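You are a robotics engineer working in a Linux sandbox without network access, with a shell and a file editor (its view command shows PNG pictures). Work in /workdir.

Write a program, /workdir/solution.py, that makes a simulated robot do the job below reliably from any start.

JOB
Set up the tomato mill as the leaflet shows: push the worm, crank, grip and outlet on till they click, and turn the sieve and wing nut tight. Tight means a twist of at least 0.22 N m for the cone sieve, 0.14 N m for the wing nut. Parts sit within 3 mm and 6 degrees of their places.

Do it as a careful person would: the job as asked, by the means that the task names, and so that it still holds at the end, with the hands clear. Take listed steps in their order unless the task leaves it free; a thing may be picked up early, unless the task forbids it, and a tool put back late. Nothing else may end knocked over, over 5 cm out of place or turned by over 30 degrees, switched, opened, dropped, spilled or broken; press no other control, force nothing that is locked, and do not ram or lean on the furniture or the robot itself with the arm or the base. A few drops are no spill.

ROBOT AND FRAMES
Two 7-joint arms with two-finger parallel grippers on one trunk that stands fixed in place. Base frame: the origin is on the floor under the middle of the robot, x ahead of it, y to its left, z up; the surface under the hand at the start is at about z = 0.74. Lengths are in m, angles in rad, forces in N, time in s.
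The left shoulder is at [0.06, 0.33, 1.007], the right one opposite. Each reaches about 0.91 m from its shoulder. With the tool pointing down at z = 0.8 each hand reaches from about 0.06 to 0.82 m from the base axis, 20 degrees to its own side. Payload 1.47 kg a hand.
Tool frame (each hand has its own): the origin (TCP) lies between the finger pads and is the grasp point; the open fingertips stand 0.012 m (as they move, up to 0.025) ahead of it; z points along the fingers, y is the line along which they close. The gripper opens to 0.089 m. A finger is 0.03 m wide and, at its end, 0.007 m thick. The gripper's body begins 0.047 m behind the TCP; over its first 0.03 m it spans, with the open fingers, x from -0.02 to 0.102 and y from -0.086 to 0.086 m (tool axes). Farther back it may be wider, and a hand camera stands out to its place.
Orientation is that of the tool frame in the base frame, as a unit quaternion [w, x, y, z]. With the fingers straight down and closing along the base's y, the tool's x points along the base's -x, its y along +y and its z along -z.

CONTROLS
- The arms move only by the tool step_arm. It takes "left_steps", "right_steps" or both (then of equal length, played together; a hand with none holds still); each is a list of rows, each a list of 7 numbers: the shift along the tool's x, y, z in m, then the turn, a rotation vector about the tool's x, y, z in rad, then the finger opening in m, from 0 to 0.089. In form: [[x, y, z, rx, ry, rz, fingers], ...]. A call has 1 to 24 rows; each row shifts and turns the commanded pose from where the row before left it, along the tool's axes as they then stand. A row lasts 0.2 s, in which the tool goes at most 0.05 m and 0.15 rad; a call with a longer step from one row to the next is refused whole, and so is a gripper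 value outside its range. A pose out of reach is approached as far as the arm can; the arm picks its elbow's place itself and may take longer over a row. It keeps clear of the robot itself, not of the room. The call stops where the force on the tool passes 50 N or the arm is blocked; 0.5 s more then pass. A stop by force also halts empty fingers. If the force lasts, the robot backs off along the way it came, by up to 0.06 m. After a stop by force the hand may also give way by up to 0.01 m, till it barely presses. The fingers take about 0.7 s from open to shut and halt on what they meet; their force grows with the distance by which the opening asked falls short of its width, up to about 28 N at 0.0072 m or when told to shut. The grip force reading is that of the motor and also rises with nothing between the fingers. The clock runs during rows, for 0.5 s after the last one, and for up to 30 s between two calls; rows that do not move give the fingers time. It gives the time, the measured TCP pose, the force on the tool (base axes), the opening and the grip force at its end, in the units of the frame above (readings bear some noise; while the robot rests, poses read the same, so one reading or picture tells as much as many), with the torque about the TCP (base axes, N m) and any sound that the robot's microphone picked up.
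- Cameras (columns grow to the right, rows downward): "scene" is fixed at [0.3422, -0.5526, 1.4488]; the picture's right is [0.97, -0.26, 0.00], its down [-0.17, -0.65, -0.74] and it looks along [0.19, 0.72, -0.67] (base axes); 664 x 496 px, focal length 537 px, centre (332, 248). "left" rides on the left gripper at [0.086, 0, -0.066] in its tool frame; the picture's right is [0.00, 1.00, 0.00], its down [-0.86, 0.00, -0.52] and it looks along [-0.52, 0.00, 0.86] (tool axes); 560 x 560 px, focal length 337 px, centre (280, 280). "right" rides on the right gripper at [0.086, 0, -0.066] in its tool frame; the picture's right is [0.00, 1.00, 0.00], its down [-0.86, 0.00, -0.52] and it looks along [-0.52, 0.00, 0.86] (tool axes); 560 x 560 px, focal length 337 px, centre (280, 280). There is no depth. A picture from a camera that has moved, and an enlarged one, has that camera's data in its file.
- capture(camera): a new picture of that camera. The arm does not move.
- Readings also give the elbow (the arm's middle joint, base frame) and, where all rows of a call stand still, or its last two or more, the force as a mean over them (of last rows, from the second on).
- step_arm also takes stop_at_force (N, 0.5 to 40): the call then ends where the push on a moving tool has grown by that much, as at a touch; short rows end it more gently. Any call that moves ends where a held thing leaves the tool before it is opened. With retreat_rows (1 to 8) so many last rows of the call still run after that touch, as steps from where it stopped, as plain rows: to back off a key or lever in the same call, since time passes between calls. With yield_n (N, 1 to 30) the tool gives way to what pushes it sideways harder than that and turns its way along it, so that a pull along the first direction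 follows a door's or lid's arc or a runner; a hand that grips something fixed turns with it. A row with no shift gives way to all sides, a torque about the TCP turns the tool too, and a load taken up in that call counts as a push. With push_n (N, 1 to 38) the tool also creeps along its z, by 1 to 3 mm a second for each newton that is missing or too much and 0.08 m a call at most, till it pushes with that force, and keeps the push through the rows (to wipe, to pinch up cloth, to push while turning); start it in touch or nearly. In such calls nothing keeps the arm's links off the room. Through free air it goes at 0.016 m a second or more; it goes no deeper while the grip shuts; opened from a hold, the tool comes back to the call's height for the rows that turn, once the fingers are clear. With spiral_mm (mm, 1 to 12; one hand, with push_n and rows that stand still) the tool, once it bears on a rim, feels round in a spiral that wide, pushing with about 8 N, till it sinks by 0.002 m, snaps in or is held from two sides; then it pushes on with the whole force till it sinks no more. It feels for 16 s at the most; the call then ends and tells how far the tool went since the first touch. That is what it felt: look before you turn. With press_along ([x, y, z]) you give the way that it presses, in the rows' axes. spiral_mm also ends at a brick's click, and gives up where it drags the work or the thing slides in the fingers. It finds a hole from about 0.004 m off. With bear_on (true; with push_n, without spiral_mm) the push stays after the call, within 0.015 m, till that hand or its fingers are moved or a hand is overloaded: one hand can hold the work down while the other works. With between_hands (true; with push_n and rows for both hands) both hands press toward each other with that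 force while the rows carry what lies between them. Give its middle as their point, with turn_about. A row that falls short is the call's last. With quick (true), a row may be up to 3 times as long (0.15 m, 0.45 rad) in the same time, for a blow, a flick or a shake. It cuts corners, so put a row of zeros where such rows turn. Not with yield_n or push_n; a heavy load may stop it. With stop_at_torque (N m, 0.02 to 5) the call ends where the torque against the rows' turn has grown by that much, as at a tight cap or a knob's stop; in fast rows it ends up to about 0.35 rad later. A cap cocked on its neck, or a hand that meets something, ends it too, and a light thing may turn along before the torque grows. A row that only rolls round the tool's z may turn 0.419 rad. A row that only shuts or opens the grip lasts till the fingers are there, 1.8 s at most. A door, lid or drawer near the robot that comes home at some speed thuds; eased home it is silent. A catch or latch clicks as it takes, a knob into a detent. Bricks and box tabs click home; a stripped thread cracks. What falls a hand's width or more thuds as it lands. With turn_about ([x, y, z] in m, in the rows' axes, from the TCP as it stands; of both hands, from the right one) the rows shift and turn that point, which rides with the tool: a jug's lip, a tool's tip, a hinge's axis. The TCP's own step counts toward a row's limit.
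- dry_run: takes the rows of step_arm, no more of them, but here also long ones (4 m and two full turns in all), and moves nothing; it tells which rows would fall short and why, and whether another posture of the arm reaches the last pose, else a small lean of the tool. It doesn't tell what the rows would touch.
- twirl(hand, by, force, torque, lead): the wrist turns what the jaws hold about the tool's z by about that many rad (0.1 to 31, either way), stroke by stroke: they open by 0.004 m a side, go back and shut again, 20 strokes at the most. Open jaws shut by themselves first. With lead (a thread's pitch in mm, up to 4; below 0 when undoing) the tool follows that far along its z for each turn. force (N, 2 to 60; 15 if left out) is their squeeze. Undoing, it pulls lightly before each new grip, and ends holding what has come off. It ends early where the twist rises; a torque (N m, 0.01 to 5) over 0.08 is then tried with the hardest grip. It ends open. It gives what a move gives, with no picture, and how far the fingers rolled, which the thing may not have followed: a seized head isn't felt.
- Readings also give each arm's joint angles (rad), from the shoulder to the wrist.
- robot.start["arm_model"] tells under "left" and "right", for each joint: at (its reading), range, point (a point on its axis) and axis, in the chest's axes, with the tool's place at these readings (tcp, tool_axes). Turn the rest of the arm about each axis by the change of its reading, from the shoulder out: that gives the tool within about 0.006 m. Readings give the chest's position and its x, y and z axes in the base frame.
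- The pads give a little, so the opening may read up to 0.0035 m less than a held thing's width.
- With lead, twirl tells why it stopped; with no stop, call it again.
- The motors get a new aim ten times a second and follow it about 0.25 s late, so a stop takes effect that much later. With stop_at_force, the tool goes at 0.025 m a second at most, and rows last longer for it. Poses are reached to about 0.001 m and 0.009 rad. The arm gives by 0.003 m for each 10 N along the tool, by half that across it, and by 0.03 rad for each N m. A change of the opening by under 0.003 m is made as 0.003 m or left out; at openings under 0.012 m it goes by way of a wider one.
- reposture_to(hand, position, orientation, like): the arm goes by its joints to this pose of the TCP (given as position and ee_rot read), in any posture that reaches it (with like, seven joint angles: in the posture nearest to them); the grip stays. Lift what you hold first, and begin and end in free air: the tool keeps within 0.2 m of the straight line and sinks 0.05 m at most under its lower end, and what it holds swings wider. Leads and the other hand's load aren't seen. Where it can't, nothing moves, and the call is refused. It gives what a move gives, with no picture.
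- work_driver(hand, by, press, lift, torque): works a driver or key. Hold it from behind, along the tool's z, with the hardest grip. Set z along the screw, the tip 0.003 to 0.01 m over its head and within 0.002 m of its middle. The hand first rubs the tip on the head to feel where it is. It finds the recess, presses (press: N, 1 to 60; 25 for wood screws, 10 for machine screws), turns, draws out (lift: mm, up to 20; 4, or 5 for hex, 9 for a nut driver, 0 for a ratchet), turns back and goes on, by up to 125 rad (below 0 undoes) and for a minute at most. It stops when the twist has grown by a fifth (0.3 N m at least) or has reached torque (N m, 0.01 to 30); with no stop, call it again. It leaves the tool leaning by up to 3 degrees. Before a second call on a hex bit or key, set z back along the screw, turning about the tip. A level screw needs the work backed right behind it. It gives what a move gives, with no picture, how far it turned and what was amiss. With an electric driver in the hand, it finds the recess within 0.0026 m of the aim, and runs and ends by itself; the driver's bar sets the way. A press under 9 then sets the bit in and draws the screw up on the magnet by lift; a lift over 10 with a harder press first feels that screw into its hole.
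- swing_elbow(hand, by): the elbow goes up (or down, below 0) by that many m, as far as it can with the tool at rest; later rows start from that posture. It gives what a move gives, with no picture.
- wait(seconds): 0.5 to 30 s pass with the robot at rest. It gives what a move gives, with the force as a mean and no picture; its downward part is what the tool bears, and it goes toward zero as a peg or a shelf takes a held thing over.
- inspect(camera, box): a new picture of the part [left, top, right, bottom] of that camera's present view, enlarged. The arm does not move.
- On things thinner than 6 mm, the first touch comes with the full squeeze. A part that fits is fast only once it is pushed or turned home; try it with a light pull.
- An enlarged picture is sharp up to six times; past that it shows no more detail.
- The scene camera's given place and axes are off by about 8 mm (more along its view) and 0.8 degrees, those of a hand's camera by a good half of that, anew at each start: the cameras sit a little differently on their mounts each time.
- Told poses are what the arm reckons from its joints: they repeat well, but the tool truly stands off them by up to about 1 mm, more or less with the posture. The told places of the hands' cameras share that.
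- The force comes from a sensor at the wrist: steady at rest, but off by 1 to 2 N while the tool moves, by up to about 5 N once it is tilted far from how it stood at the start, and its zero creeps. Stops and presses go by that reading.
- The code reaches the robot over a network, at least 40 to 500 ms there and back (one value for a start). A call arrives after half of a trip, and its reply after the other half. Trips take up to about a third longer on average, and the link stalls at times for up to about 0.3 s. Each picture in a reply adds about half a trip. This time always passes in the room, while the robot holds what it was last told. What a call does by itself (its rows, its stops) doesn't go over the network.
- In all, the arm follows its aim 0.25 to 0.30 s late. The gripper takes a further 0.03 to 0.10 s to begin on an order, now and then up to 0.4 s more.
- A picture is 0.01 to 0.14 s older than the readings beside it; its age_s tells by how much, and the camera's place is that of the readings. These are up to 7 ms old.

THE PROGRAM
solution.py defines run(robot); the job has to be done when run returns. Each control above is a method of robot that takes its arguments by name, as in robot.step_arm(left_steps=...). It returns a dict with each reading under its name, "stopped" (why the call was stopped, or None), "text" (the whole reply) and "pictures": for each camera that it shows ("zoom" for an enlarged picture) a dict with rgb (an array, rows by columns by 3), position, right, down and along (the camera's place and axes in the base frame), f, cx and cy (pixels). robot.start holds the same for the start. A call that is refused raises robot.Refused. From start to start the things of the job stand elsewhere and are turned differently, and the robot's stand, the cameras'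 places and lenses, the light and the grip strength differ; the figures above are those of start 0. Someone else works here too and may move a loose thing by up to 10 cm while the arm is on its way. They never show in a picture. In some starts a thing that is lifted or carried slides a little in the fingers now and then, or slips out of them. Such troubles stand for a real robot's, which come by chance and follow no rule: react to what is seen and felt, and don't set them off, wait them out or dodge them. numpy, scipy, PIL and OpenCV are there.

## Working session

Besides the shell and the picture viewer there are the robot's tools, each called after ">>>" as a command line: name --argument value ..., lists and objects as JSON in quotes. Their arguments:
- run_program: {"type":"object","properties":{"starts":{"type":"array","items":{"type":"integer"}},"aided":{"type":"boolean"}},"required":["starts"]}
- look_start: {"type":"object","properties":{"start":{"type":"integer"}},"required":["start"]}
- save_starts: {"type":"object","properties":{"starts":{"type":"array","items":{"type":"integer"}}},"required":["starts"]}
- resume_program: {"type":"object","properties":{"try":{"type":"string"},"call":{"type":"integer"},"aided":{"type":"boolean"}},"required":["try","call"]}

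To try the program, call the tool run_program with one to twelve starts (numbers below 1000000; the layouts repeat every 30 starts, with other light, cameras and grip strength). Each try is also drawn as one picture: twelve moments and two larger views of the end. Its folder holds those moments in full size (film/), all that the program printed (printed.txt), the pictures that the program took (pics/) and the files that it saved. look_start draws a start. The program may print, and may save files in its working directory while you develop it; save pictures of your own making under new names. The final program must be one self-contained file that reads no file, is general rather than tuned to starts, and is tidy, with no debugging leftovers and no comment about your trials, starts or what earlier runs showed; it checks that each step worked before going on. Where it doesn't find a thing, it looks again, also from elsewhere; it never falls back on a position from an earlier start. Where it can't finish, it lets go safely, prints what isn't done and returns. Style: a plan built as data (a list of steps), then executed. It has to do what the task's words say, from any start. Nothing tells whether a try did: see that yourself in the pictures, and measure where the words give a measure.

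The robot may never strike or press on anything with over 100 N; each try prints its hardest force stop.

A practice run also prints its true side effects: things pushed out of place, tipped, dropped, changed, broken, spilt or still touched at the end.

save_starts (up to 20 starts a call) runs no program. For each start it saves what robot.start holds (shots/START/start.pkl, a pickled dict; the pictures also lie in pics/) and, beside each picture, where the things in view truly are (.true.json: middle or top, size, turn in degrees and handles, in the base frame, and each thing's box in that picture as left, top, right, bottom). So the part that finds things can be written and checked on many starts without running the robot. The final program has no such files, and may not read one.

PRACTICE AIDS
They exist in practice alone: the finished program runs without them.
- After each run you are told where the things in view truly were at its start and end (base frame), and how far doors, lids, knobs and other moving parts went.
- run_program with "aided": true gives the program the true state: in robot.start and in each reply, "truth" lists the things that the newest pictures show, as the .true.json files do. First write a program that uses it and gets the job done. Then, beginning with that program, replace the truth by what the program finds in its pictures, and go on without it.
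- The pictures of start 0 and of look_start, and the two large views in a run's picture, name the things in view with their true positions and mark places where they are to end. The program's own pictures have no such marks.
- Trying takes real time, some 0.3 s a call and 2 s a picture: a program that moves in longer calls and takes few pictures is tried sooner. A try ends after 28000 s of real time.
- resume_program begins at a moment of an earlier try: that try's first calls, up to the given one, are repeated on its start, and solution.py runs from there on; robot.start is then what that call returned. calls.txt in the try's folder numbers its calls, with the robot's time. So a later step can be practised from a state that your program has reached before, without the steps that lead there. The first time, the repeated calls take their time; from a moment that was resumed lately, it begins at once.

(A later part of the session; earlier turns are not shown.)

>>> run_program --starts '[4,5,6,7,8,9,10,11,12,13,14,15]' --aided true

```text
start 4: the program ran to its end; ended at 883 s after 534 calls; force stops 0; side effects: none; picture: runs/057_start4/film.png
truly, at the start (base frame, m): brass bush middle [0.47, -0.087, 0.745], turned -148.0 degrees; red hopper middle [0.324, 0.423, 0.778], turned -119.0 degrees; beech pusher middle [0.424, 0.042, 0.796], turned -106.0 degrees; sauce dish middle [0.483, 0.405, 0.758], turned 165.0 degrees; skin cup middle [0.606, 0.173, 0.763], turned 67.0 degrees; white worm middle [0.291, 0.142, 0.766], turned 90.0 degrees; cone sieve middle [0.481, 0.256, 0.794], turned -28.0 degrees; skin outlet middle [0.568, 0.265, 0.759], turned 141.0 degrees; mill crank middle [0.331, -0.046, 0.752], turned -3.0 degrees; wing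 nut middle [0.604, -0.19, 0.753], turned 64.0 degrees; crank grip middle [0.404, 0.162, 0.768], turned 75.0 degrees; worm rest middle [0.291, 0.131, 0.751], turned -90.0 degrees; oak stave middle [0.445, -0.249, 0.801], turned -180.0 degrees; oak stave middle [0.485, -0.249, 0.801], turned -180.0 degrees; oak stave middle [0.525, -0.249, 0.801], turned -180.0 degrees; oak stave middle [0.445, -0.301, 0.801], turned -180.0 degrees
truly, at the end (base frame, m): brass bush middle [0.55, -0.032, 0.87], turned -180.0 degrees; red hopper middle [0.324, 0.423, 0.778], turned -119.0 degrees; beech pusher middle [0.424, 0.042, 0.796], turned -106.0 degrees; sauce dish middle [0.483, 0.405, 0.758], turned 165.0 degrees; skin cup middle [0.606, 0.173, 0.763], turned 67.0 degrees; white worm middle [0.55, 0.044, 0.87], turned -180.0 degrees; cone sieve middle [0.481, 0.256, 0.794], turned -28.0 degrees; skin outlet middle [0.568, 0.265, 0.759], turned 141.0 degrees; mill crank middle [0.551, -0.062, 0.825], turned 0.0 degrees; wing nut middle [0.55, -0.07, 0.87], turned -180.0 degrees; crank grip middle [0.367, -0.074, 0.752], turned -116.0 degrees; oak stave middle [0.445, -0.301, 0.801], turned -180.0 degrees; oak stave middle [0.445, -0.249, 0.801], turned -180.0 degrees; oak stave middle [0.485, -0.301, 0.801], turned -180.0 degrees; oak stave middle [0.485, -0.249, 0.801], turned -180.0 degrees; oak stave middle [0.525, -0.301, 0.801], turned -180.0 degrees

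start 5: the program ran to its end; ended at 1160 s after 616 calls; force stops 0; side effects: none; picture: runs/057_start5/film.png
truly, at the start (base frame, m): brass bush middle [0.587, -0.171, 0.745], turned 88.0 degrees; red hopper middle [0.32, 0.389, 0.778], turned -95.0 degrees; beech pusher middle [0.404, 0.044, 0.796], turned 82.0 degrees; sauce dish middle [0.472, 0.408, 0.758], turned -137.0 degrees; skin cup middle [0.502, 0.141, 0.763], turned -156.0 degrees; white worm middle [0.257, 0.149, 0.766], turned 97.0 degrees; cone sieve middle [0.442, 0.239, 0.794], turned 71.0 degrees; skin outlet middle [0.397, 0.152, 0.759], turned -92.0 degrees; mill crank middle [0.278, -0.054, 0.752], turned -4.0 degrees; wing nut middle [0.372, -0.044, 0.753], turned -88.0 degrees; crank grip middle [0.558, -0.048, 0.768], turned 70.0 degrees; oak stave middle [0.395, -0.249, 0.801], turned -180.0 degrees; oak stave middle [0.435, -0.249, 0.801], turned -180.0 degrees; oak stave middle [0.475, -0.249, 0.801], turned -180.0 degrees; oak stave middle [0.515, -0.249, 0.801], turned -180.0 degrees; oak stave middle [0.395, -0.301, 0.801], turned -180.0 degrees
truly, at the end (base frame, m): brass bush middle [0.5, -0.032, 0.87], turned 0.0 degrees; red hopper middle [0.501, 0.019, 0.945], turned -6.0 degrees; beech pusher middle [0.501, 0.019, 0.958], turned 68.0 degrees; sauce dish middle [0.501, 0.122, 0.758], turned 91.0 degrees; skin cup middle [0.5, 0.207, 0.763], turned -175.0 degrees; cone sieve middle [0.5, 0.121, 0.87], turned -180.0 degrees; skin outlet middle [0.5, 0.184, 0.87], turned 0.0 degrees; mill crank middle [0.498, -0.062, 0.825], turned 180.0 degrees; wing nut middle [0.5, -0.07, 0.87], turned -180.0 degrees; crank grip middle [0.496, -0.086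, 0.78], turned -180.0 degrees; oak stave middle [0.395, -0.301, 0.801], turned -180.0 degrees; oak stave middle [0.395, -0.249, 0.801], turned -180.0 degrees; oak stave middle [0.435, -0.301, 0.801], turned -180.0 degrees; oak stave middle [0.435, -0.249, 0.801], turned -180.0 degrees; oak stave middle [0.475, -0.301, 0.801], turned -180.0 degrees; oak spacer middle [0.275, -0.37, 0.755], turned 90.0 degrees

start 6: the program ran to its end; ended at 1067 s after 561 calls; force stops 0; side effects: none; picture: runs/057_start6/film.png
truly, at the start (base frame, m): brass bush middle [0.477, 0.034, 0.745], turned 161.0 degrees; red hopper middle [0.469, 0.563, 0.778], turned 122.0 degrees; beech pusher middle [0.801, 0.198, 0.796], turned 42.0 degrees; sauce dish middle [0.755, 0.472, 0.758], turned -89.0 degrees; skin cup middle [0.607, 0.45, 0.763], turned 110.0 degrees; white worm middle [0.498, 0.344, 0.766], turned 72.0 degrees; cone sieve middle [0.622, 0.36, 0.794], turned -86.0 degrees; skin outlet middle [0.666, 0.271, 0.759], turned -22.0 degrees; mill crank middle [0.5, 0.134, 0.752], turned 5.0 degrees; wing nut middle [0.609, 0.123, 0.753], turned -91.0 degrees; crank grip middle [0.596, 0.201, 0.768], turned -72.0 degrees; oak stave middle [0.595, -0.099, 0.801], turned -180.0 degrees; oak stave middle [0.595, -0.151, 0.801], turned -180.0 degrees; oak stave middle [0.635, -0.099, 0.801], turned -180.0 degrees; oak stave middle [0.635, -0.151, 0.801], turned -180.0 degrees; strainer disc middle [0.49, -0.115, 0.752], turned 90.0 degrees
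truly, at the end (base frame, m): brass bush middle [0.7, 0.118, 0.87], turned -180.0 degrees; red hopper middle [0.7, 0.169, 0.945], turned 4.0 degrees; beech pusher middle [0.701, 0.169, 0.958], turned -139.0 degrees; sauce dish middle [0.699, 0.271, 0.758], turned -90.0 degrees; skin cup middle [0.7, 0.356, 0.763], turned -26.0 degrees; cone sieve middle [0.7, 0.271, 0.87], turned -180.0 degrees; skin outlet middle [0.7, 0.334, 0.87], turned 0.0 degrees; mill crank middle [0.7, 0.088, 0.825], turned 1.0 degrees; wing nut middle [0.7, 0.08, 0.87], turned -180.0 degrees; crank grip middle [0.701, 0.064, 0.78], turned 0.0 degrees; oak spacer middle [0.475, -0.22, 0.755], turned 90.0 degrees; oak stave middle [0.595, -0.151, 0.801], turned -180.0 degrees; worm rest middle [0.495, 0.334, 0.751], turned -108.0 degrees; oak stave middle [0.595, -0.099, 0.801], turned 179.0 degrees; strainer disc middle [0.49, -0.115, 0.752], turned 90.0 degrees; oak spacer middle [0.468, -0.3, 0.755], turned 90.0 degrees

start 7: the program ran to its end; ended at 1119 s after 617 calls; force stops 0; side effects: none; picture: runs/057_start7/film.png
truly, at the start (base frame, m): brass bush middle [0.446, -0.123, 0.745], turned -7.0 degrees; red hopper middle [0.506, 0.422, 0.778], turned -13.0 degrees; beech pusher middle [0.591, -0.01, 0.796], turned -75.0 degrees; sauce dish middle [0.679, 0.249, 0.758], turned -96.0 degrees; skin cup middle [0.703, 0.136, 0.763], turned 84.0 degrees; white worm middle [0.419, 0.148, 0.766], turned 89.0 degrees; cone sieve middle [0.542, 0.295, 0.794], turned 162.0 degrees; skin outlet middle [0.764, 0.054, 0.759], turned 105.0 degrees; mill crank middle [0.434, -0.057, 0.752], turned 4.0 degrees; wing nut middle [0.575, 0.164, 0.753], turned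 -23.0 degrees; crank grip middle [0.53, -0.096, 0.768], turned 110.0 degrees; worm rest middle [0.419, 0.138, 0.751], turned -91.0 degrees; oak stave middle [0.545, -0.249, 0.801], turned -180.0 degrees; oak stave middle [0.545, -0.301, 0.801], turned -180.0 degrees; oak stave middle [0.585, -0.249, 0.801], turned -180.0 degrees; strainer disc middle [0.44, -0.265, 0.752], turned 90.0 degrees
truly, at the end (base frame, m): brass bush middle [0.65, -0.032, 0.87], turned 0.0 degrees; red hopper middle [0.65, 0.019, 0.945], turned -147.0 degrees; beech pusher middle [0.65, 0.019, 0.958], turned -90.0 degrees; sauce dish middle [0.65, 0.122, 0.758], turned 90.0 degrees; skin cup middle [0.651, 0.206, 0.763], turned -169.0 degrees; cone sieve middle [0.65, 0.121, 0.87], turned 0.0 degrees; skin outlet middle [0.65, 0.184, 0.87], turned -180.0 degrees; mill crank middle [0.65, -0.062, 0.825], turned 180.0 degrees; wing nut middle [0.65, -0.07, 0.87], turned 0.0 degrees; crank grip middle [0.649, -0.086, 0.78], turned 0.0 degrees; oak stave middle [0.545, -0.249, 0.801], turned -180.0 degrees; oak stave middle [0.545, -0.301, 0.801], turned -180.0 degrees; strainer disc middle [0.44, -0.265, 0.752], turned 90.0 degrees; oak spacer middle [0.425, -0.37, 0.755], turned 90.0 degrees; oak stave middle [0.585, -0.249, 0.801], turned -180.0 degrees; oak stave middle [0.585, -0.301, 0.801], turned -180.0 degrees

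start 8: the program ran to its end; ended at 1075 s after 611 calls; force stops 0; side effects: none; picture: runs/057_start8/film.png
truly, at the start (base frame, m): brass bush middle [0.545, 0.126, 0.745], turned 122.0 degrees; red hopper middle [0.481, 0.574, 0.778], turned 148.0 degrees; beech pusher middle [0.709, 0.318, 0.796], turned -84.0 degrees; sauce dish middle [0.76, 0.572, 0.758], turned -93.0 degrees; skin cup middle [0.758, 0.446, 0.763], turned 172.0 degrees; white worm middle [0.466, 0.294, 0.766], turned 100.0 degrees; cone sieve middle [0.594, 0.381, 0.794], turned 19.0 degrees; skin outlet middle [0.765, 0.255, 0.759], turned 167.0 degrees; mill crank middle [0.584, 0.042, 0.752], turned -20.0 degrees; wing nut middle [0.569, 0.212, 0.753], turned -104.0 degrees; crank grip middle [0.634, 0.148, 0.768], turned -146.0 degrees; worm rest middle [0.468, 0.283, 0.751], turned -80.0 degrees
truly, at the end (base frame, m): brass bush middle [0.7, 0.118, 0.87], turned 0.0 degrees; red hopper middle [0.7, 0.17, 0.945], turned 57.0 degrees; beech pusher middle [0.7, 0.17, 0.958], turned -69.0 degrees; sauce dish middle [0.699, 0.272, 0.758], turned -90.0 degrees; skin cup middle [0.701, 0.356, 0.763], turned 144.0 degrees; cone sieve middle [0.7, 0.271, 0.87], turned 180.0 degrees; skin outlet middle [0.7, 0.334, 0.87], turned 0.0 degrees; mill crank middle [0.7, 0.088, 0.825], turned 1.0 degrees; wing nut middle [0.7, 0.08, 0.87], turned -180.0 degrees; crank grip middle [0.701, 0.064, 0.78], turned 0.0 degrees; oak stave middle [0.595, -0.099, 0.801], turned -180.0 degrees; oak stave middle [0.595, -0.151, 0.801], turned -180.0 degrees; oak spacer middle [0.475, -0.22, 0.755], turned 90.0 degrees; strainer disc middle [0.49, -0.115, 0.752], turned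 90.0 degrees; oak stave middle [0.635, -0.099, 0.801], turned -180.0 degrees; oak stave middle [0.635, -0.151, 0.801], turned -180.0 degrees

start 9: the program ran to its end; ended at 1038 s after 627 calls; force stops 0; side effects: none; picture: runs/057_start9/film.png
truly, at the start (base frame, m): brass bush middle [0.393, -0.044, 0.745], turned 61.0 degrees; red hopper middle [0.447, 0.393, 0.778], turned 103.0 degrees; beech pusher middle [0.579, 0.097, 0.796], turned -146.0 degrees; sauce dish middle [0.694, 0.375, 0.758], turned -66.0 degrees; skin cup middle [0.406, 0.168, 0.763], turned 85.0 degrees; white worm middle [0.311, 0.196, 0.766], turned 99.0 degrees; cone sieve middle [0.573, 0.249, 0.794], turned 30.0 degrees; skin outlet middle [0.462, -0.002, 0.759], turned 179.0 degrees; mill crank middle [0.362, -0.134, 0.752], turned 30.0 degrees; wing nut middle [0.251, -0.099, 0.753], turned 60.0 degrees; crank grip middle [0.565, -0.099, 0.768], turned 36.0 degrees; oak stave middle [0.445, -0.249, 0.801], turned -180.0 degrees; oak stave middle [0.485, -0.249, 0.801], turned -180.0 degrees; oak stave middle [0.445, -0.301, 0.801], turned -180.0 degrees; oak stave middle [0.525, -0.249, 0.801], turned -180.0 degrees; oak stave middle [0.485, -0.301, 0.801], turned -180.0 degrees
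truly, at the end (base frame, m): brass bush middle [0.55, -0.032, 0.87], turned -180.0 degrees; red hopper middle [0.55, 0.019, 0.945], turned -15.0 degrees; beech pusher middle [0.551, 0.018, 0.958], turned -132.0 degrees; sauce dish middle [0.55, 0.122, 0.758], turned -90.0 degrees; skin cup middle [0.55, 0.207, 0.763], turned -50.0 degrees; cone sieve middle [0.55, 0.121, 0.87], turned 0.0 degrees; skin outlet middle [0.55, 0.184, 0.87], turned -180.0 degrees; mill crank middle [0.549, -0.062, 0.825], turned 180.0 degrees; wing nut middle [0.55, -0.07, 0.87], turned -180.0 degrees; crank grip middle [0.548, -0.086, 0.78], turned 0.0 degrees; oak stave middle [0.445, -0.301, 0.801], turned -180.0 degrees; oak stave middle [0.445, -0.249, 0.801], turned -180.0 degrees; oak stave middle [0.485, -0.301, 0.801], turned -180.0 degrees; oak stave middle [0.485, -0.249, 0.801], turned -180.0 degrees; oak stave middle [0.525, -0.301, 0.801], turned -180.0 degrees; oak stave middle [0.525, -0.249, 0.801], turned -180.0 degrees

start 10: the program ran to its end; ended at 1129 s after 587 calls; force stops 0; side effects: none; picture: runs/057_start10/film.png
truly, at the start (base frame, m): brass bush middle [0.688, 0.044, 0.745], turned -73.0 degrees; red hopper middle [0.371, 0.472, 0.778], turned -109.0 degrees; beech pusher middle [0.611, 0.189, 0.796], turned -91.0 degrees; sauce dish middle [0.535, 0.462, 0.758], turned -2.0 degrees; skin cup middle [0.692, 0.438, 0.763], turned -89.0 degrees; white worm middle [0.388, 0.231, 0.766], turned 72.0 degrees; cone sieve middle [0.571, 0.303, 0.794], turned -154.0 degrees; skin outlet middle [0.422, 0.033, 0.759], turned -168.0 degrees; mill crank middle [0.395, -0.05, 0.752], turned 20.0 degrees; wing nut middle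 [0.6, -0.118, 0.753], turned 25.0 degrees; crank grip middle [0.527, 0.019, 0.768], turned -133.0 degrees; oak stave middle [0.495, -0.199, 0.801], turned -180.0 degrees; oak stave middle [0.535, -0.199, 0.801], turned -180.0 degrees; oak stave middle [0.495, -0.251, 0.801], turned -180.0 degrees; oak stave middle [0.575, -0.199, 0.801], turned -180.0 degrees; oak stave middle [0.535, -0.251, 0.801], turned -180.0 degrees
truly, at the end (base frame, m): brass bush middle [0.6, 0.018, 0.87], turned -180.0 degrees; red hopper middle [0.6, 0.069, 0.945], turned 132.0 degrees; beech pusher middle [0.599, 0.068, 0.958], turned 148.0 degrees; sauce dish middle [0.599, 0.172, 0.758], turned -90.0 degrees; skin cup middle [0.6, 0.258, 0.763], turned -179.0 degrees; cone sieve middle [0.6, 0.17, 0.87], turned 0.0 degrees; skin outlet middle [0.6, 0.234, 0.87], turned 180.0 degrees; mill crank middle [0.6, -0.012, 0.825], turned 179.0 degrees; wing nut middle [0.6, -0.02, 0.87], turned -180.0 degrees; crank grip middle [0.6, -0.036, 0.78], turned -180.0 degrees; oak stave middle [0.495, -0.251, 0.801], turned -180.0 degrees; oak stave middle [0.495, -0.199, 0.801], turned -180.0 degrees; oak stave middle [0.535, -0.251, 0.801], turned -180.0 degrees; worm rest middle [0.385, 0.221, 0.751], turned -108.0 degrees; oak stave middle [0.535, -0.199, 0.801], turned -180.0 degrees; oak spacer middle [0.375, -0.32, 0.755], turned 90.0 degrees

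start 11: the program ran to its end; ended at 1057 s after 542 calls; force stops 0; side effects: none; picture: runs/057_start11/film.png
truly, at the start (base frame, m): brass bush middle [0.602, -0.047, 0.745], turned -175.0 degrees; red hopper middle [0.407, 0.548, 0.778], turned 76.0 degrees; beech pusher middle [0.431, 0.373, 0.796], turned -150.0 degrees; sauce dish middle [0.571, 0.574, 0.758], turned 84.0 degrees; skin cup middle [0.577, 0.439, 0.763], turned 84.0 degrees; white worm middle [0.342, 0.329, 0.766], turned 87.0 degrees; cone sieve middle [0.55, 0.285, 0.794], turned -45.0 degrees; skin outlet middle [0.455, 0.228, 0.759], turned -179.0 degrees; mill crank middle [0.415, 0.144, 0.752], turned 1.0 degrees; wing nut middle [0.533, 0.01, 0.753], turned -113.0 degrees; crank grip middle [0.637, 0.059, 0.768], turned -121.0 degrees; oak stave middle [0.495, -0.099, 0.801], turned -180.0 degrees; oak stave middle [0.535, -0.099, 0.801], turned -180.0 degrees; oak stave middle [0.495, -0.151, 0.801], turned -180.0 degrees; worm rest middle [0.342, 0.319, 0.751], turned -93.0 degrees; oak stave middle [0.535, -0.151, 0.801], turned -180.0 degrees
truly, at the end (base frame, m): brass bush middle [0.6, 0.118, 0.87], turned -180.0 degrees; red hopper middle [0.6, 0.168, 0.945], turned -28.0 degrees; beech pusher middle [0.6, 0.167, 0.958], turned 46.0 degrees; sauce dish middle [0.599, 0.272, 0.758], turned 90.0 degrees; skin cup middle [0.6, 0.356, 0.763], turned 10.0 degrees; cone sieve middle [0.6, 0.27, 0.87], turned 180.0 degrees; skin outlet middle [0.6, 0.334, 0.87], turned 180.0 degrees; mill crank middle [0.6, 0.088, 0.825], turned 177.0 degrees; wing nut middle [0.6, 0.08, 0.87], turned 0.0 degrees; crank grip middle [0.6, 0.064, 0.78], turned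 0.0 degrees; oak stave middle [0.495, -0.099, 0.801], turned -180.0 degrees; oak stave middle [0.535, -0.151, 0.801], turned -180.0 degrees; worm rest middle [0.342, 0.319, 0.751], turned -93.0 degrees; oak stave middle [0.535, -0.099, 0.801], turned -180.0 degrees; oak spacer middle [0.375, -0.22, 0.755], turned 90.0 degrees; oak stave middle [0.575, -0.151, 0.801], turned -180.0 degrees

start 12: the program ran to its end; ended at 1114 s after 662 calls; force stops 0; side effects: none; picture: runs/057_start12/film.png
truly, at the start (base frame, m): brass bush middle [0.511, 0.024, 0.745], turned -39.0 degrees; red hopper middle [0.408, 0.404, 0.778], turned 86.0 degrees; beech pusher middle [0.635, 0.154, 0.796], turned 122.0 degrees; sauce dish middle [0.845, 0.369, 0.758], turned -46.0 degrees; skin cup middle [0.686, 0.24, 0.763], turned -6.0 degrees; white worm middle [0.427, 0.202, 0.766], turned 79.0 degrees; cone sieve middle [0.594, 0.346, 0.794], turned -116.0 degrees; skin outlet middle [0.519, 0.138, 0.759], turned 145.0 degrees; mill crank middle [0.529, -0.134, 0.752], turned 30.0 degrees; wing nut middle [0.666, -0.069, 0.753], turned -135.0 degrees; crank grip middle [0.745, 0.109, 0.768], turned -133.0 degrees; worm rest middle [0.425, 0.191, 0.751], turned -101.0 degrees; oak stave middle [0.545, -0.249, 0.801], turned -180.0 degrees; oak stave middle [0.585, -0.249, 0.801], turned -180.0 degrees; oak stave middle [0.545, -0.301, 0.801], turned -180.0 degrees; strainer disc middle [0.44, -0.265, 0.752], turned 90.0 degrees
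truly, at the end (base frame, m): brass bush middle [0.65, -0.032, 0.87], turned 0.0 degrees; red hopper middle [0.65, 0.019, 0.945], turned -48.0 degrees; beech pusher middle [0.651, 0.018, 0.958], turned 48.0 degrees; sauce dish middle [0.65, 0.122, 0.758], turned -90.0 degrees; skin cup middle [0.65, 0.208, 0.763], turned -19.0 degrees; cone sieve middle [0.65, 0.121, 0.87], turned 0.0 degrees; skin outlet middle [0.65, 0.184, 0.87], turned -180.0 degrees; mill crank middle [0.651, -0.062, 0.825], turned 0.0 degrees; wing nut middle [0.65, -0.07, 0.87], turned -180.0 degrees; crank grip middle [0.652, -0.086, 0.78], turned -180.0 degrees; oak stave middle [0.545, -0.301, 0.801], turned -180.0 degrees; oak stave middle [0.545, -0.249, 0.801], turned -180.0 degrees; worm rest middle [0.425, 0.191, 0.751], turned -101.0 degrees; oak spacer middle [0.425, -0.37, 0.755], turned 90.0 degrees; oak stave middle [0.585, -0.301, 0.801], turned -180.0 degrees; oak stave middle [0.585, -0.249, 0.801], turned -180.0 degrees

start 13: the program ran to its end; ended at 804 s after 437 calls; force stops 0; side effects: none; picture: runs/057_start13/film.png
truly, at the start (base frame, m): brass bush middle [0.363, -0.078, 0.745], turned -103.0 degrees; red hopper middle [0.422, 0.41, 0.778], turned 83.0 degrees; beech pusher middle [0.472, -0.091, 0.796], turned -91.0 degrees; sauce dish middle [0.577, 0.433, 0.758], turned 145.0 degrees; skin cup middle [0.641, 0.182, 0.763], turned -136.0 degrees; white worm middle [0.453, 0.184, 0.766], turned 86.0 degrees; cone sieve middle [0.652, 0.28, 0.794], turned -6.0 degrees; skin outlet middle [0.529, 0.067, 0.759], turned -76.0 degrees; mill crank middle [0.394, 0.009, 0.752], turned -4.0 degrees; wing nut middle [0.659, -0.061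, 0.753], turned 92.0 degrees; crank grip middle [0.408, -0.09, 0.768], turned -179.0 degrees; worm rest middle [0.452, 0.174, 0.751], turned -94.0 degrees; oak stave middle [0.495, -0.199, 0.801], turned -180.0 degrees; oak stave middle [0.495, -0.251, 0.801], turned -180.0 degrees; oak stave middle [0.535, -0.199, 0.801], turned -180.0 degrees; oak stave middle [0.535, -0.251, 0.801], turned -180.0 degrees
truly, at the end (base frame, m): brass bush middle [0.6, 0.018, 0.87], turned -180.0 degrees; red hopper middle [0.422, 0.41, 0.778], turned 83.0 degrees; beech pusher middle [0.472, -0.091, 0.796], turned -91.0 degrees; sauce dish middle [0.577, 0.433, 0.758], turned 145.0 degrees; skin cup middle [0.354, 0.27, 0.763], turned 104.0 degrees; white worm middle [0.6, 0.094, 0.87], turned -180.0 degrees; cone sieve middle [0.652, 0.28, 0.794], turned -6.0 degrees; skin outlet middle [0.529, 0.067, 0.759], turned -76.0 degrees; mill crank middle [0.6, -0.012, 0.825], turned 172.0 degrees; wing nut middle [0.6, -0.02, 0.87], turned -180.0 degrees; crank grip middle [0.392, 0.017, 0.752], turned 107.0 degrees; oak stave middle [0.495, -0.251, 0.801], turned -180.0 degrees; oak stave middle [0.495, -0.199, 0.801], turned -180.0 degrees; oak stave middle [0.535, -0.251, 0.801], turned -180.0 degrees; oak spacer middle [0.375, -0.32, 0.755], turned 90.0 degrees; oak stave middle [0.535, -0.199, 0.801], turned -180.0 degrees

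start 14: the program ran to its end; ended at 1076 s after 542 calls; force stops 0; side effects: none; picture: runs/057_start14/film.png
truly, at the start (base frame, m): brass bush middle [0.716, 0.08, 0.745], turned -150.0 degrees; red hopper middle [0.481, 0.531, 0.778], turned -179.0 degrees; beech pusher middle [0.679, 0.002, 0.796], turned -8.0 degrees; sauce dish middle [0.699, 0.319, 0.758], turned 16.0 degrees; skin cup middle [0.692, 0.497, 0.763], turned -152.0 degrees; white worm middle [0.507, 0.334, 0.766], turned 124.0 degrees; cone sieve middle [0.798, 0.582, 0.794], turned 151.0 degrees; skin outlet middle [0.655, 0.582, 0.759], turned 49.0 degrees; mill crank middle [0.579, 0.162, 0.752], turned 6.0 degrees; wing nut middle [0.538, 0.093, 0.753], turned 60.0 degrees; crank grip middle [0.437, 0.151, 0.768], turned -66.0 degrees; worm rest middle [0.513, 0.325, 0.751], turned -56.0 degrees; oak stave middle [0.595, -0.099, 0.801], turned -180.0 degrees; oak stave middle [0.595, -0.151, 0.801], turned -180.0 degrees; strainer disc middle [0.49, -0.115, 0.752], turned 90.0 degrees; oak stave middle [0.635, -0.099, 0.801], turned -180.0 degrees
truly, at the end (base frame, m): brass bush middle [0.7, 0.118, 0.87], turned -180.0 degrees; red hopper middle [0.7, 0.169, 0.945], turned 138.0 degrees; beech pusher middle [0.7, 0.17, 0.958], turned -95.0 degrees; sauce dish middle [0.531, 0.15, 0.758], turned -30.0 degrees; skin cup middle [0.692, 0.497, 0.763], turned -152.0 degrees; cone sieve middle [0.7, 0.271, 0.87], turned 0.0 degrees; skin outlet middle [0.7, 0.334, 0.87], turned 0.0 degrees; mill crank middle [0.7, 0.088, 0.825], turned 1.0 degrees; wing nut middle [0.7, 0.08, 0.87], turned -180.0 degrees; crank grip middle [0.7, 0.064, 0.78], turned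 180.0 degrees; oak spacer middle [0.475, -0.22, 0.755], turned 90.0 degrees; oak stave middle [0.595, -0.151, 0.801], turned -180.0 degrees; oak stave middle [0.595, -0.099, 0.801], turned -180.0 degrees; worm rest middle [0.513, 0.325, 0.751], turned -56.0 degrees; strainer disc middle [0.49, -0.115, 0.752], turned 90.0 degrees; oak stave middle [0.635, -0.151, 0.801], turned -180.0 degrees

start 15: the program ran to its end; ended at 1083 s after 445 calls; force stops 0; side effects: tm grip is still touched; picture: runs/057_start15/film.png
truly, at the start (base frame, m): brass bush middle [0.312, 0.014, 0.745], turned 179.0 degrees; red hopper middle [0.395, 0.411, 0.778], turned 0.0 degrees; beech pusher middle [0.41, -0.086, 0.796], turned 154.0 degrees; sauce dish middle [0.575, 0.415, 0.758], turned -68.0 degrees; skin cup middle [0.487, 0.262, 0.763], turned -6.0 degrees; white worm middle [0.336, 0.204, 0.766], turned 120.0 degrees; cone sieve middle [0.416, 0.03, 0.794], turned 55.0 degrees; skin outlet middle [0.355, -0.169, 0.759], turned 159.0 degrees; mill crank middle [0.291, -0.047, 0.752], turned 3.0 degrees; wing nut middle [0.502, -0.187, 0.753], turned -133.0 degrees; crank grip middle [0.456, 0.11, 0.768], turned -69.0 degrees; worm rest middle [0.341, 0.195, 0.751], turned -60.0 degrees; oak stave middle [0.395, -0.249, 0.801], turned -180.0 degrees; oak stave middle [0.435, -0.249, 0.801], turned -180.0 degrees; oak stave middle [0.475, -0.249, 0.801], turned -180.0 degrees; oak stave middle [0.515, -0.249, 0.801], turned -180.0 degrees
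truly, at the end (base frame, m): brass bush middle [0.5, -0.032, 0.87], turned -180.0 degrees; red hopper middle [0.395, 0.411, 0.778], turned 0.0 degrees; beech pusher middle [0.269, 0.321, 0.796], turned 154.0 degrees; sauce dish middle [0.575, 0.415, 0.758], turned -68.0 degrees; skin cup middle [0.487, 0.262, 0.763], turned -6.0 degrees; white worm middle [0.5, 0.044, 0.87], turned -1.0 degrees; skin outlet middle [0.355, -0.169, 0.759], turned 159.0 degrees; mill crank middle [0.507, -0.062, 0.826], turned 0.0 degrees; wing nut middle [0.5, -0.07, 0.87], turned 0.0 degrees; crank grip middle [0.5, -0.134, 0.772], turned -6.0 degrees; oak stave middle [0.475, -0.249, 0.801], turned -180.0 degrees; oak stave middle [0.515, -0.249, 0.801], turned -180.0 degrees; oak stave middle [0.435, -0.249, 0.801], turned -180.0 degrees; oak stave middle [0.555, -0.249, 0.801], turned -180.0 degrees; stave holder middle [0.475, -0.275, 0.752], turned -90.0 degrees; oak stave middle [0.395, -0.249, 0.801], turned -180.0 degrees
```

```bash
cd /workdir; ./ov | grep -v REFUSED | uniq | cut -c1-400
```

```text
## 057_start10
[350] grip 1016/120; [407] sieve 1172/130; [438] outlet 1234/134; [462] hopper 1274/138; [487] pusher 1334/144; [517] cup 1385/148; [582] dish 1502/162; [583] cup 1503/162;
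## 057_start11
[ 37] survey 278/44; [ 81] worm 391/53; [107] bush 450/57; [174] crank 598/72; [281] wing nut 843/92; [336] grip 981/108; [391] sieve 1124/115; [418] outlet 1187/121; [442] hopper 1236/125; [468] pusher 1295/132; [502] cup 1352/135; [536] dish 1409/140; [537] cup 1410/140;
## 057_start12
[ 37] survey 229/45; [164] worm 577/90; [189] bush 617/93; [241] crank 728/100; [348] wing nut 950/116; [406] grip 1091/133; [460] sieve 1217/139; [493] outlet 1279/146; [514] hopper 1314/150; [539] pusher 1367/157; [567] cup 1410/159; [611] dish 1484/165; see that the cup is still in its place: the cup is 2.9 mm and 0 degrees off its place
see that the cup is still in its place: the cup would not go on as it sat in the fingers
[660] cup 1558/171;
## 057_start13
[ 44] survey 236/42; [112] worm 452/63; [140] bush 511/67; [196] crank 629/79; [302] wing nut 861/98; push the grip on till it clicks: the grip would not go on as it sat in the fingers
push the grip on till it clicks: the grip would not go on as it sat in the fingers
[434] grip FAILED real 1159s cpu 153s
## 057_start14
[ 37] survey 219/42; [ 82] worm 367/54; [140] bush 525/77; [211] crank 687/84; [311] wing nut 941/93; [364] grip 1084/109; [415] sieve 1215/114; [471] outlet 1335/135; set the hopper in the throat: a part has been moved
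[508] hopper 1411/141; stand the pusher in the hopper: the pusher is 7.1 mm and 0 degrees off its place
stand the pusher in the hopper: the pusher is 7.8 mm and 0 degrees off its place
stand the pusher in the hopper: the pusher is 8.1 mm and 0 degrees off its place
[540] pusher FAILED real 1479s cpu 149s
## 057_start15
[ 40] survey 267/40; [ 84] worm 425/61; [111] bush 497/70; [202] crank 729/98; [313] wing nut 999/117; push the grip on till it clicks: there is no spot on which to set the grip
push the grip on till it clicks: there is no spot on which to set the grip
[445] grip FAILED real 1467s cpu 138s
take the hands clear: there is no spot on which to set the grip
## 057_start4
push the grip on till it clicks: the grip would not go on as it sat in the fingers
push the grip on till it clicks: the right arm stopped on its way: stopped (right hand): the held thing left the tool; the commanded pose is now the measured one
push the grip on till it clicks: the grip would not go on as it sat in the fingers
[528] grip FAILED real 1292s cpu 112s
## 057_start5
[ 40] survey 272/42; [ 87] worm 408/59; [119] bush 476/67; push the crank on till it clicks: the right arm stopped on its way: stopped (right hand): the held thing left the tool; the commanded pose is now the measured one
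[203] crank 678/100; [296] wing nut 868/107; [363] grip 1032/124; [452] sieve 1247/149; [487] outlet 1318/152; set the hopper in the throat: a part has been moved
[516] hopper 1390/170; [541] pusher 1448/177; [575] cup 1500/182; [611] dish 1554/186; [612] cup 1554/186;
## 057_start6
[ 37] survey 270/44; [ 82] worm 405/57; [109] bush 461/62; [173] crank 603/72; [274] wing nut 829/80; [331] grip 946/96; [381] sieve 1083/103; [414] outlet 1154/111; [460] hopper 1259/130; [483] pusher 1305/136; [512] cup 1349/139; [557] dish 1428/145; [558] cup 1429/145;
## 057_start7
[369] grip 1032/126; turn the sieve tight: a part has been moved
[433] sieve 1193/144; [464] outlet 1257/150; [490] hopper 1303/156; [514] pusher 1348/162; [566] cup 1462/184; [613] dish 1556/200; [614] cup 1557/201;
## 057_start8
[ 45] survey 267/42; push the worm in till it clicks: a part has been moved
[122] worm 482/75; [150] bush 539/79; [207] crank 659/88; [326] wing nut 911/106; [381] grip 1052/122; [462] sieve 1225/134; [496] outlet 1287/140; [520] hopper 1332/143; [545] pusher 1384/149; [574] cup 1423/151; [608] dish 1470/154; [609] cup 1471/154;
## 057_start9
[ 42] survey 248/42; [123] worm 464/67; [152] bush 520/73; [240] crank 701/95; [329] wing nut 892/104; [382] grip 1021/122; [445] sieve 1151/129; [481] outlet 1213/134; [505] hopper 1248/139; [530] pusher 1296/146; [587] cup 1368/151; [623] dish 1436/158; [624] cup 1437/158;
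```

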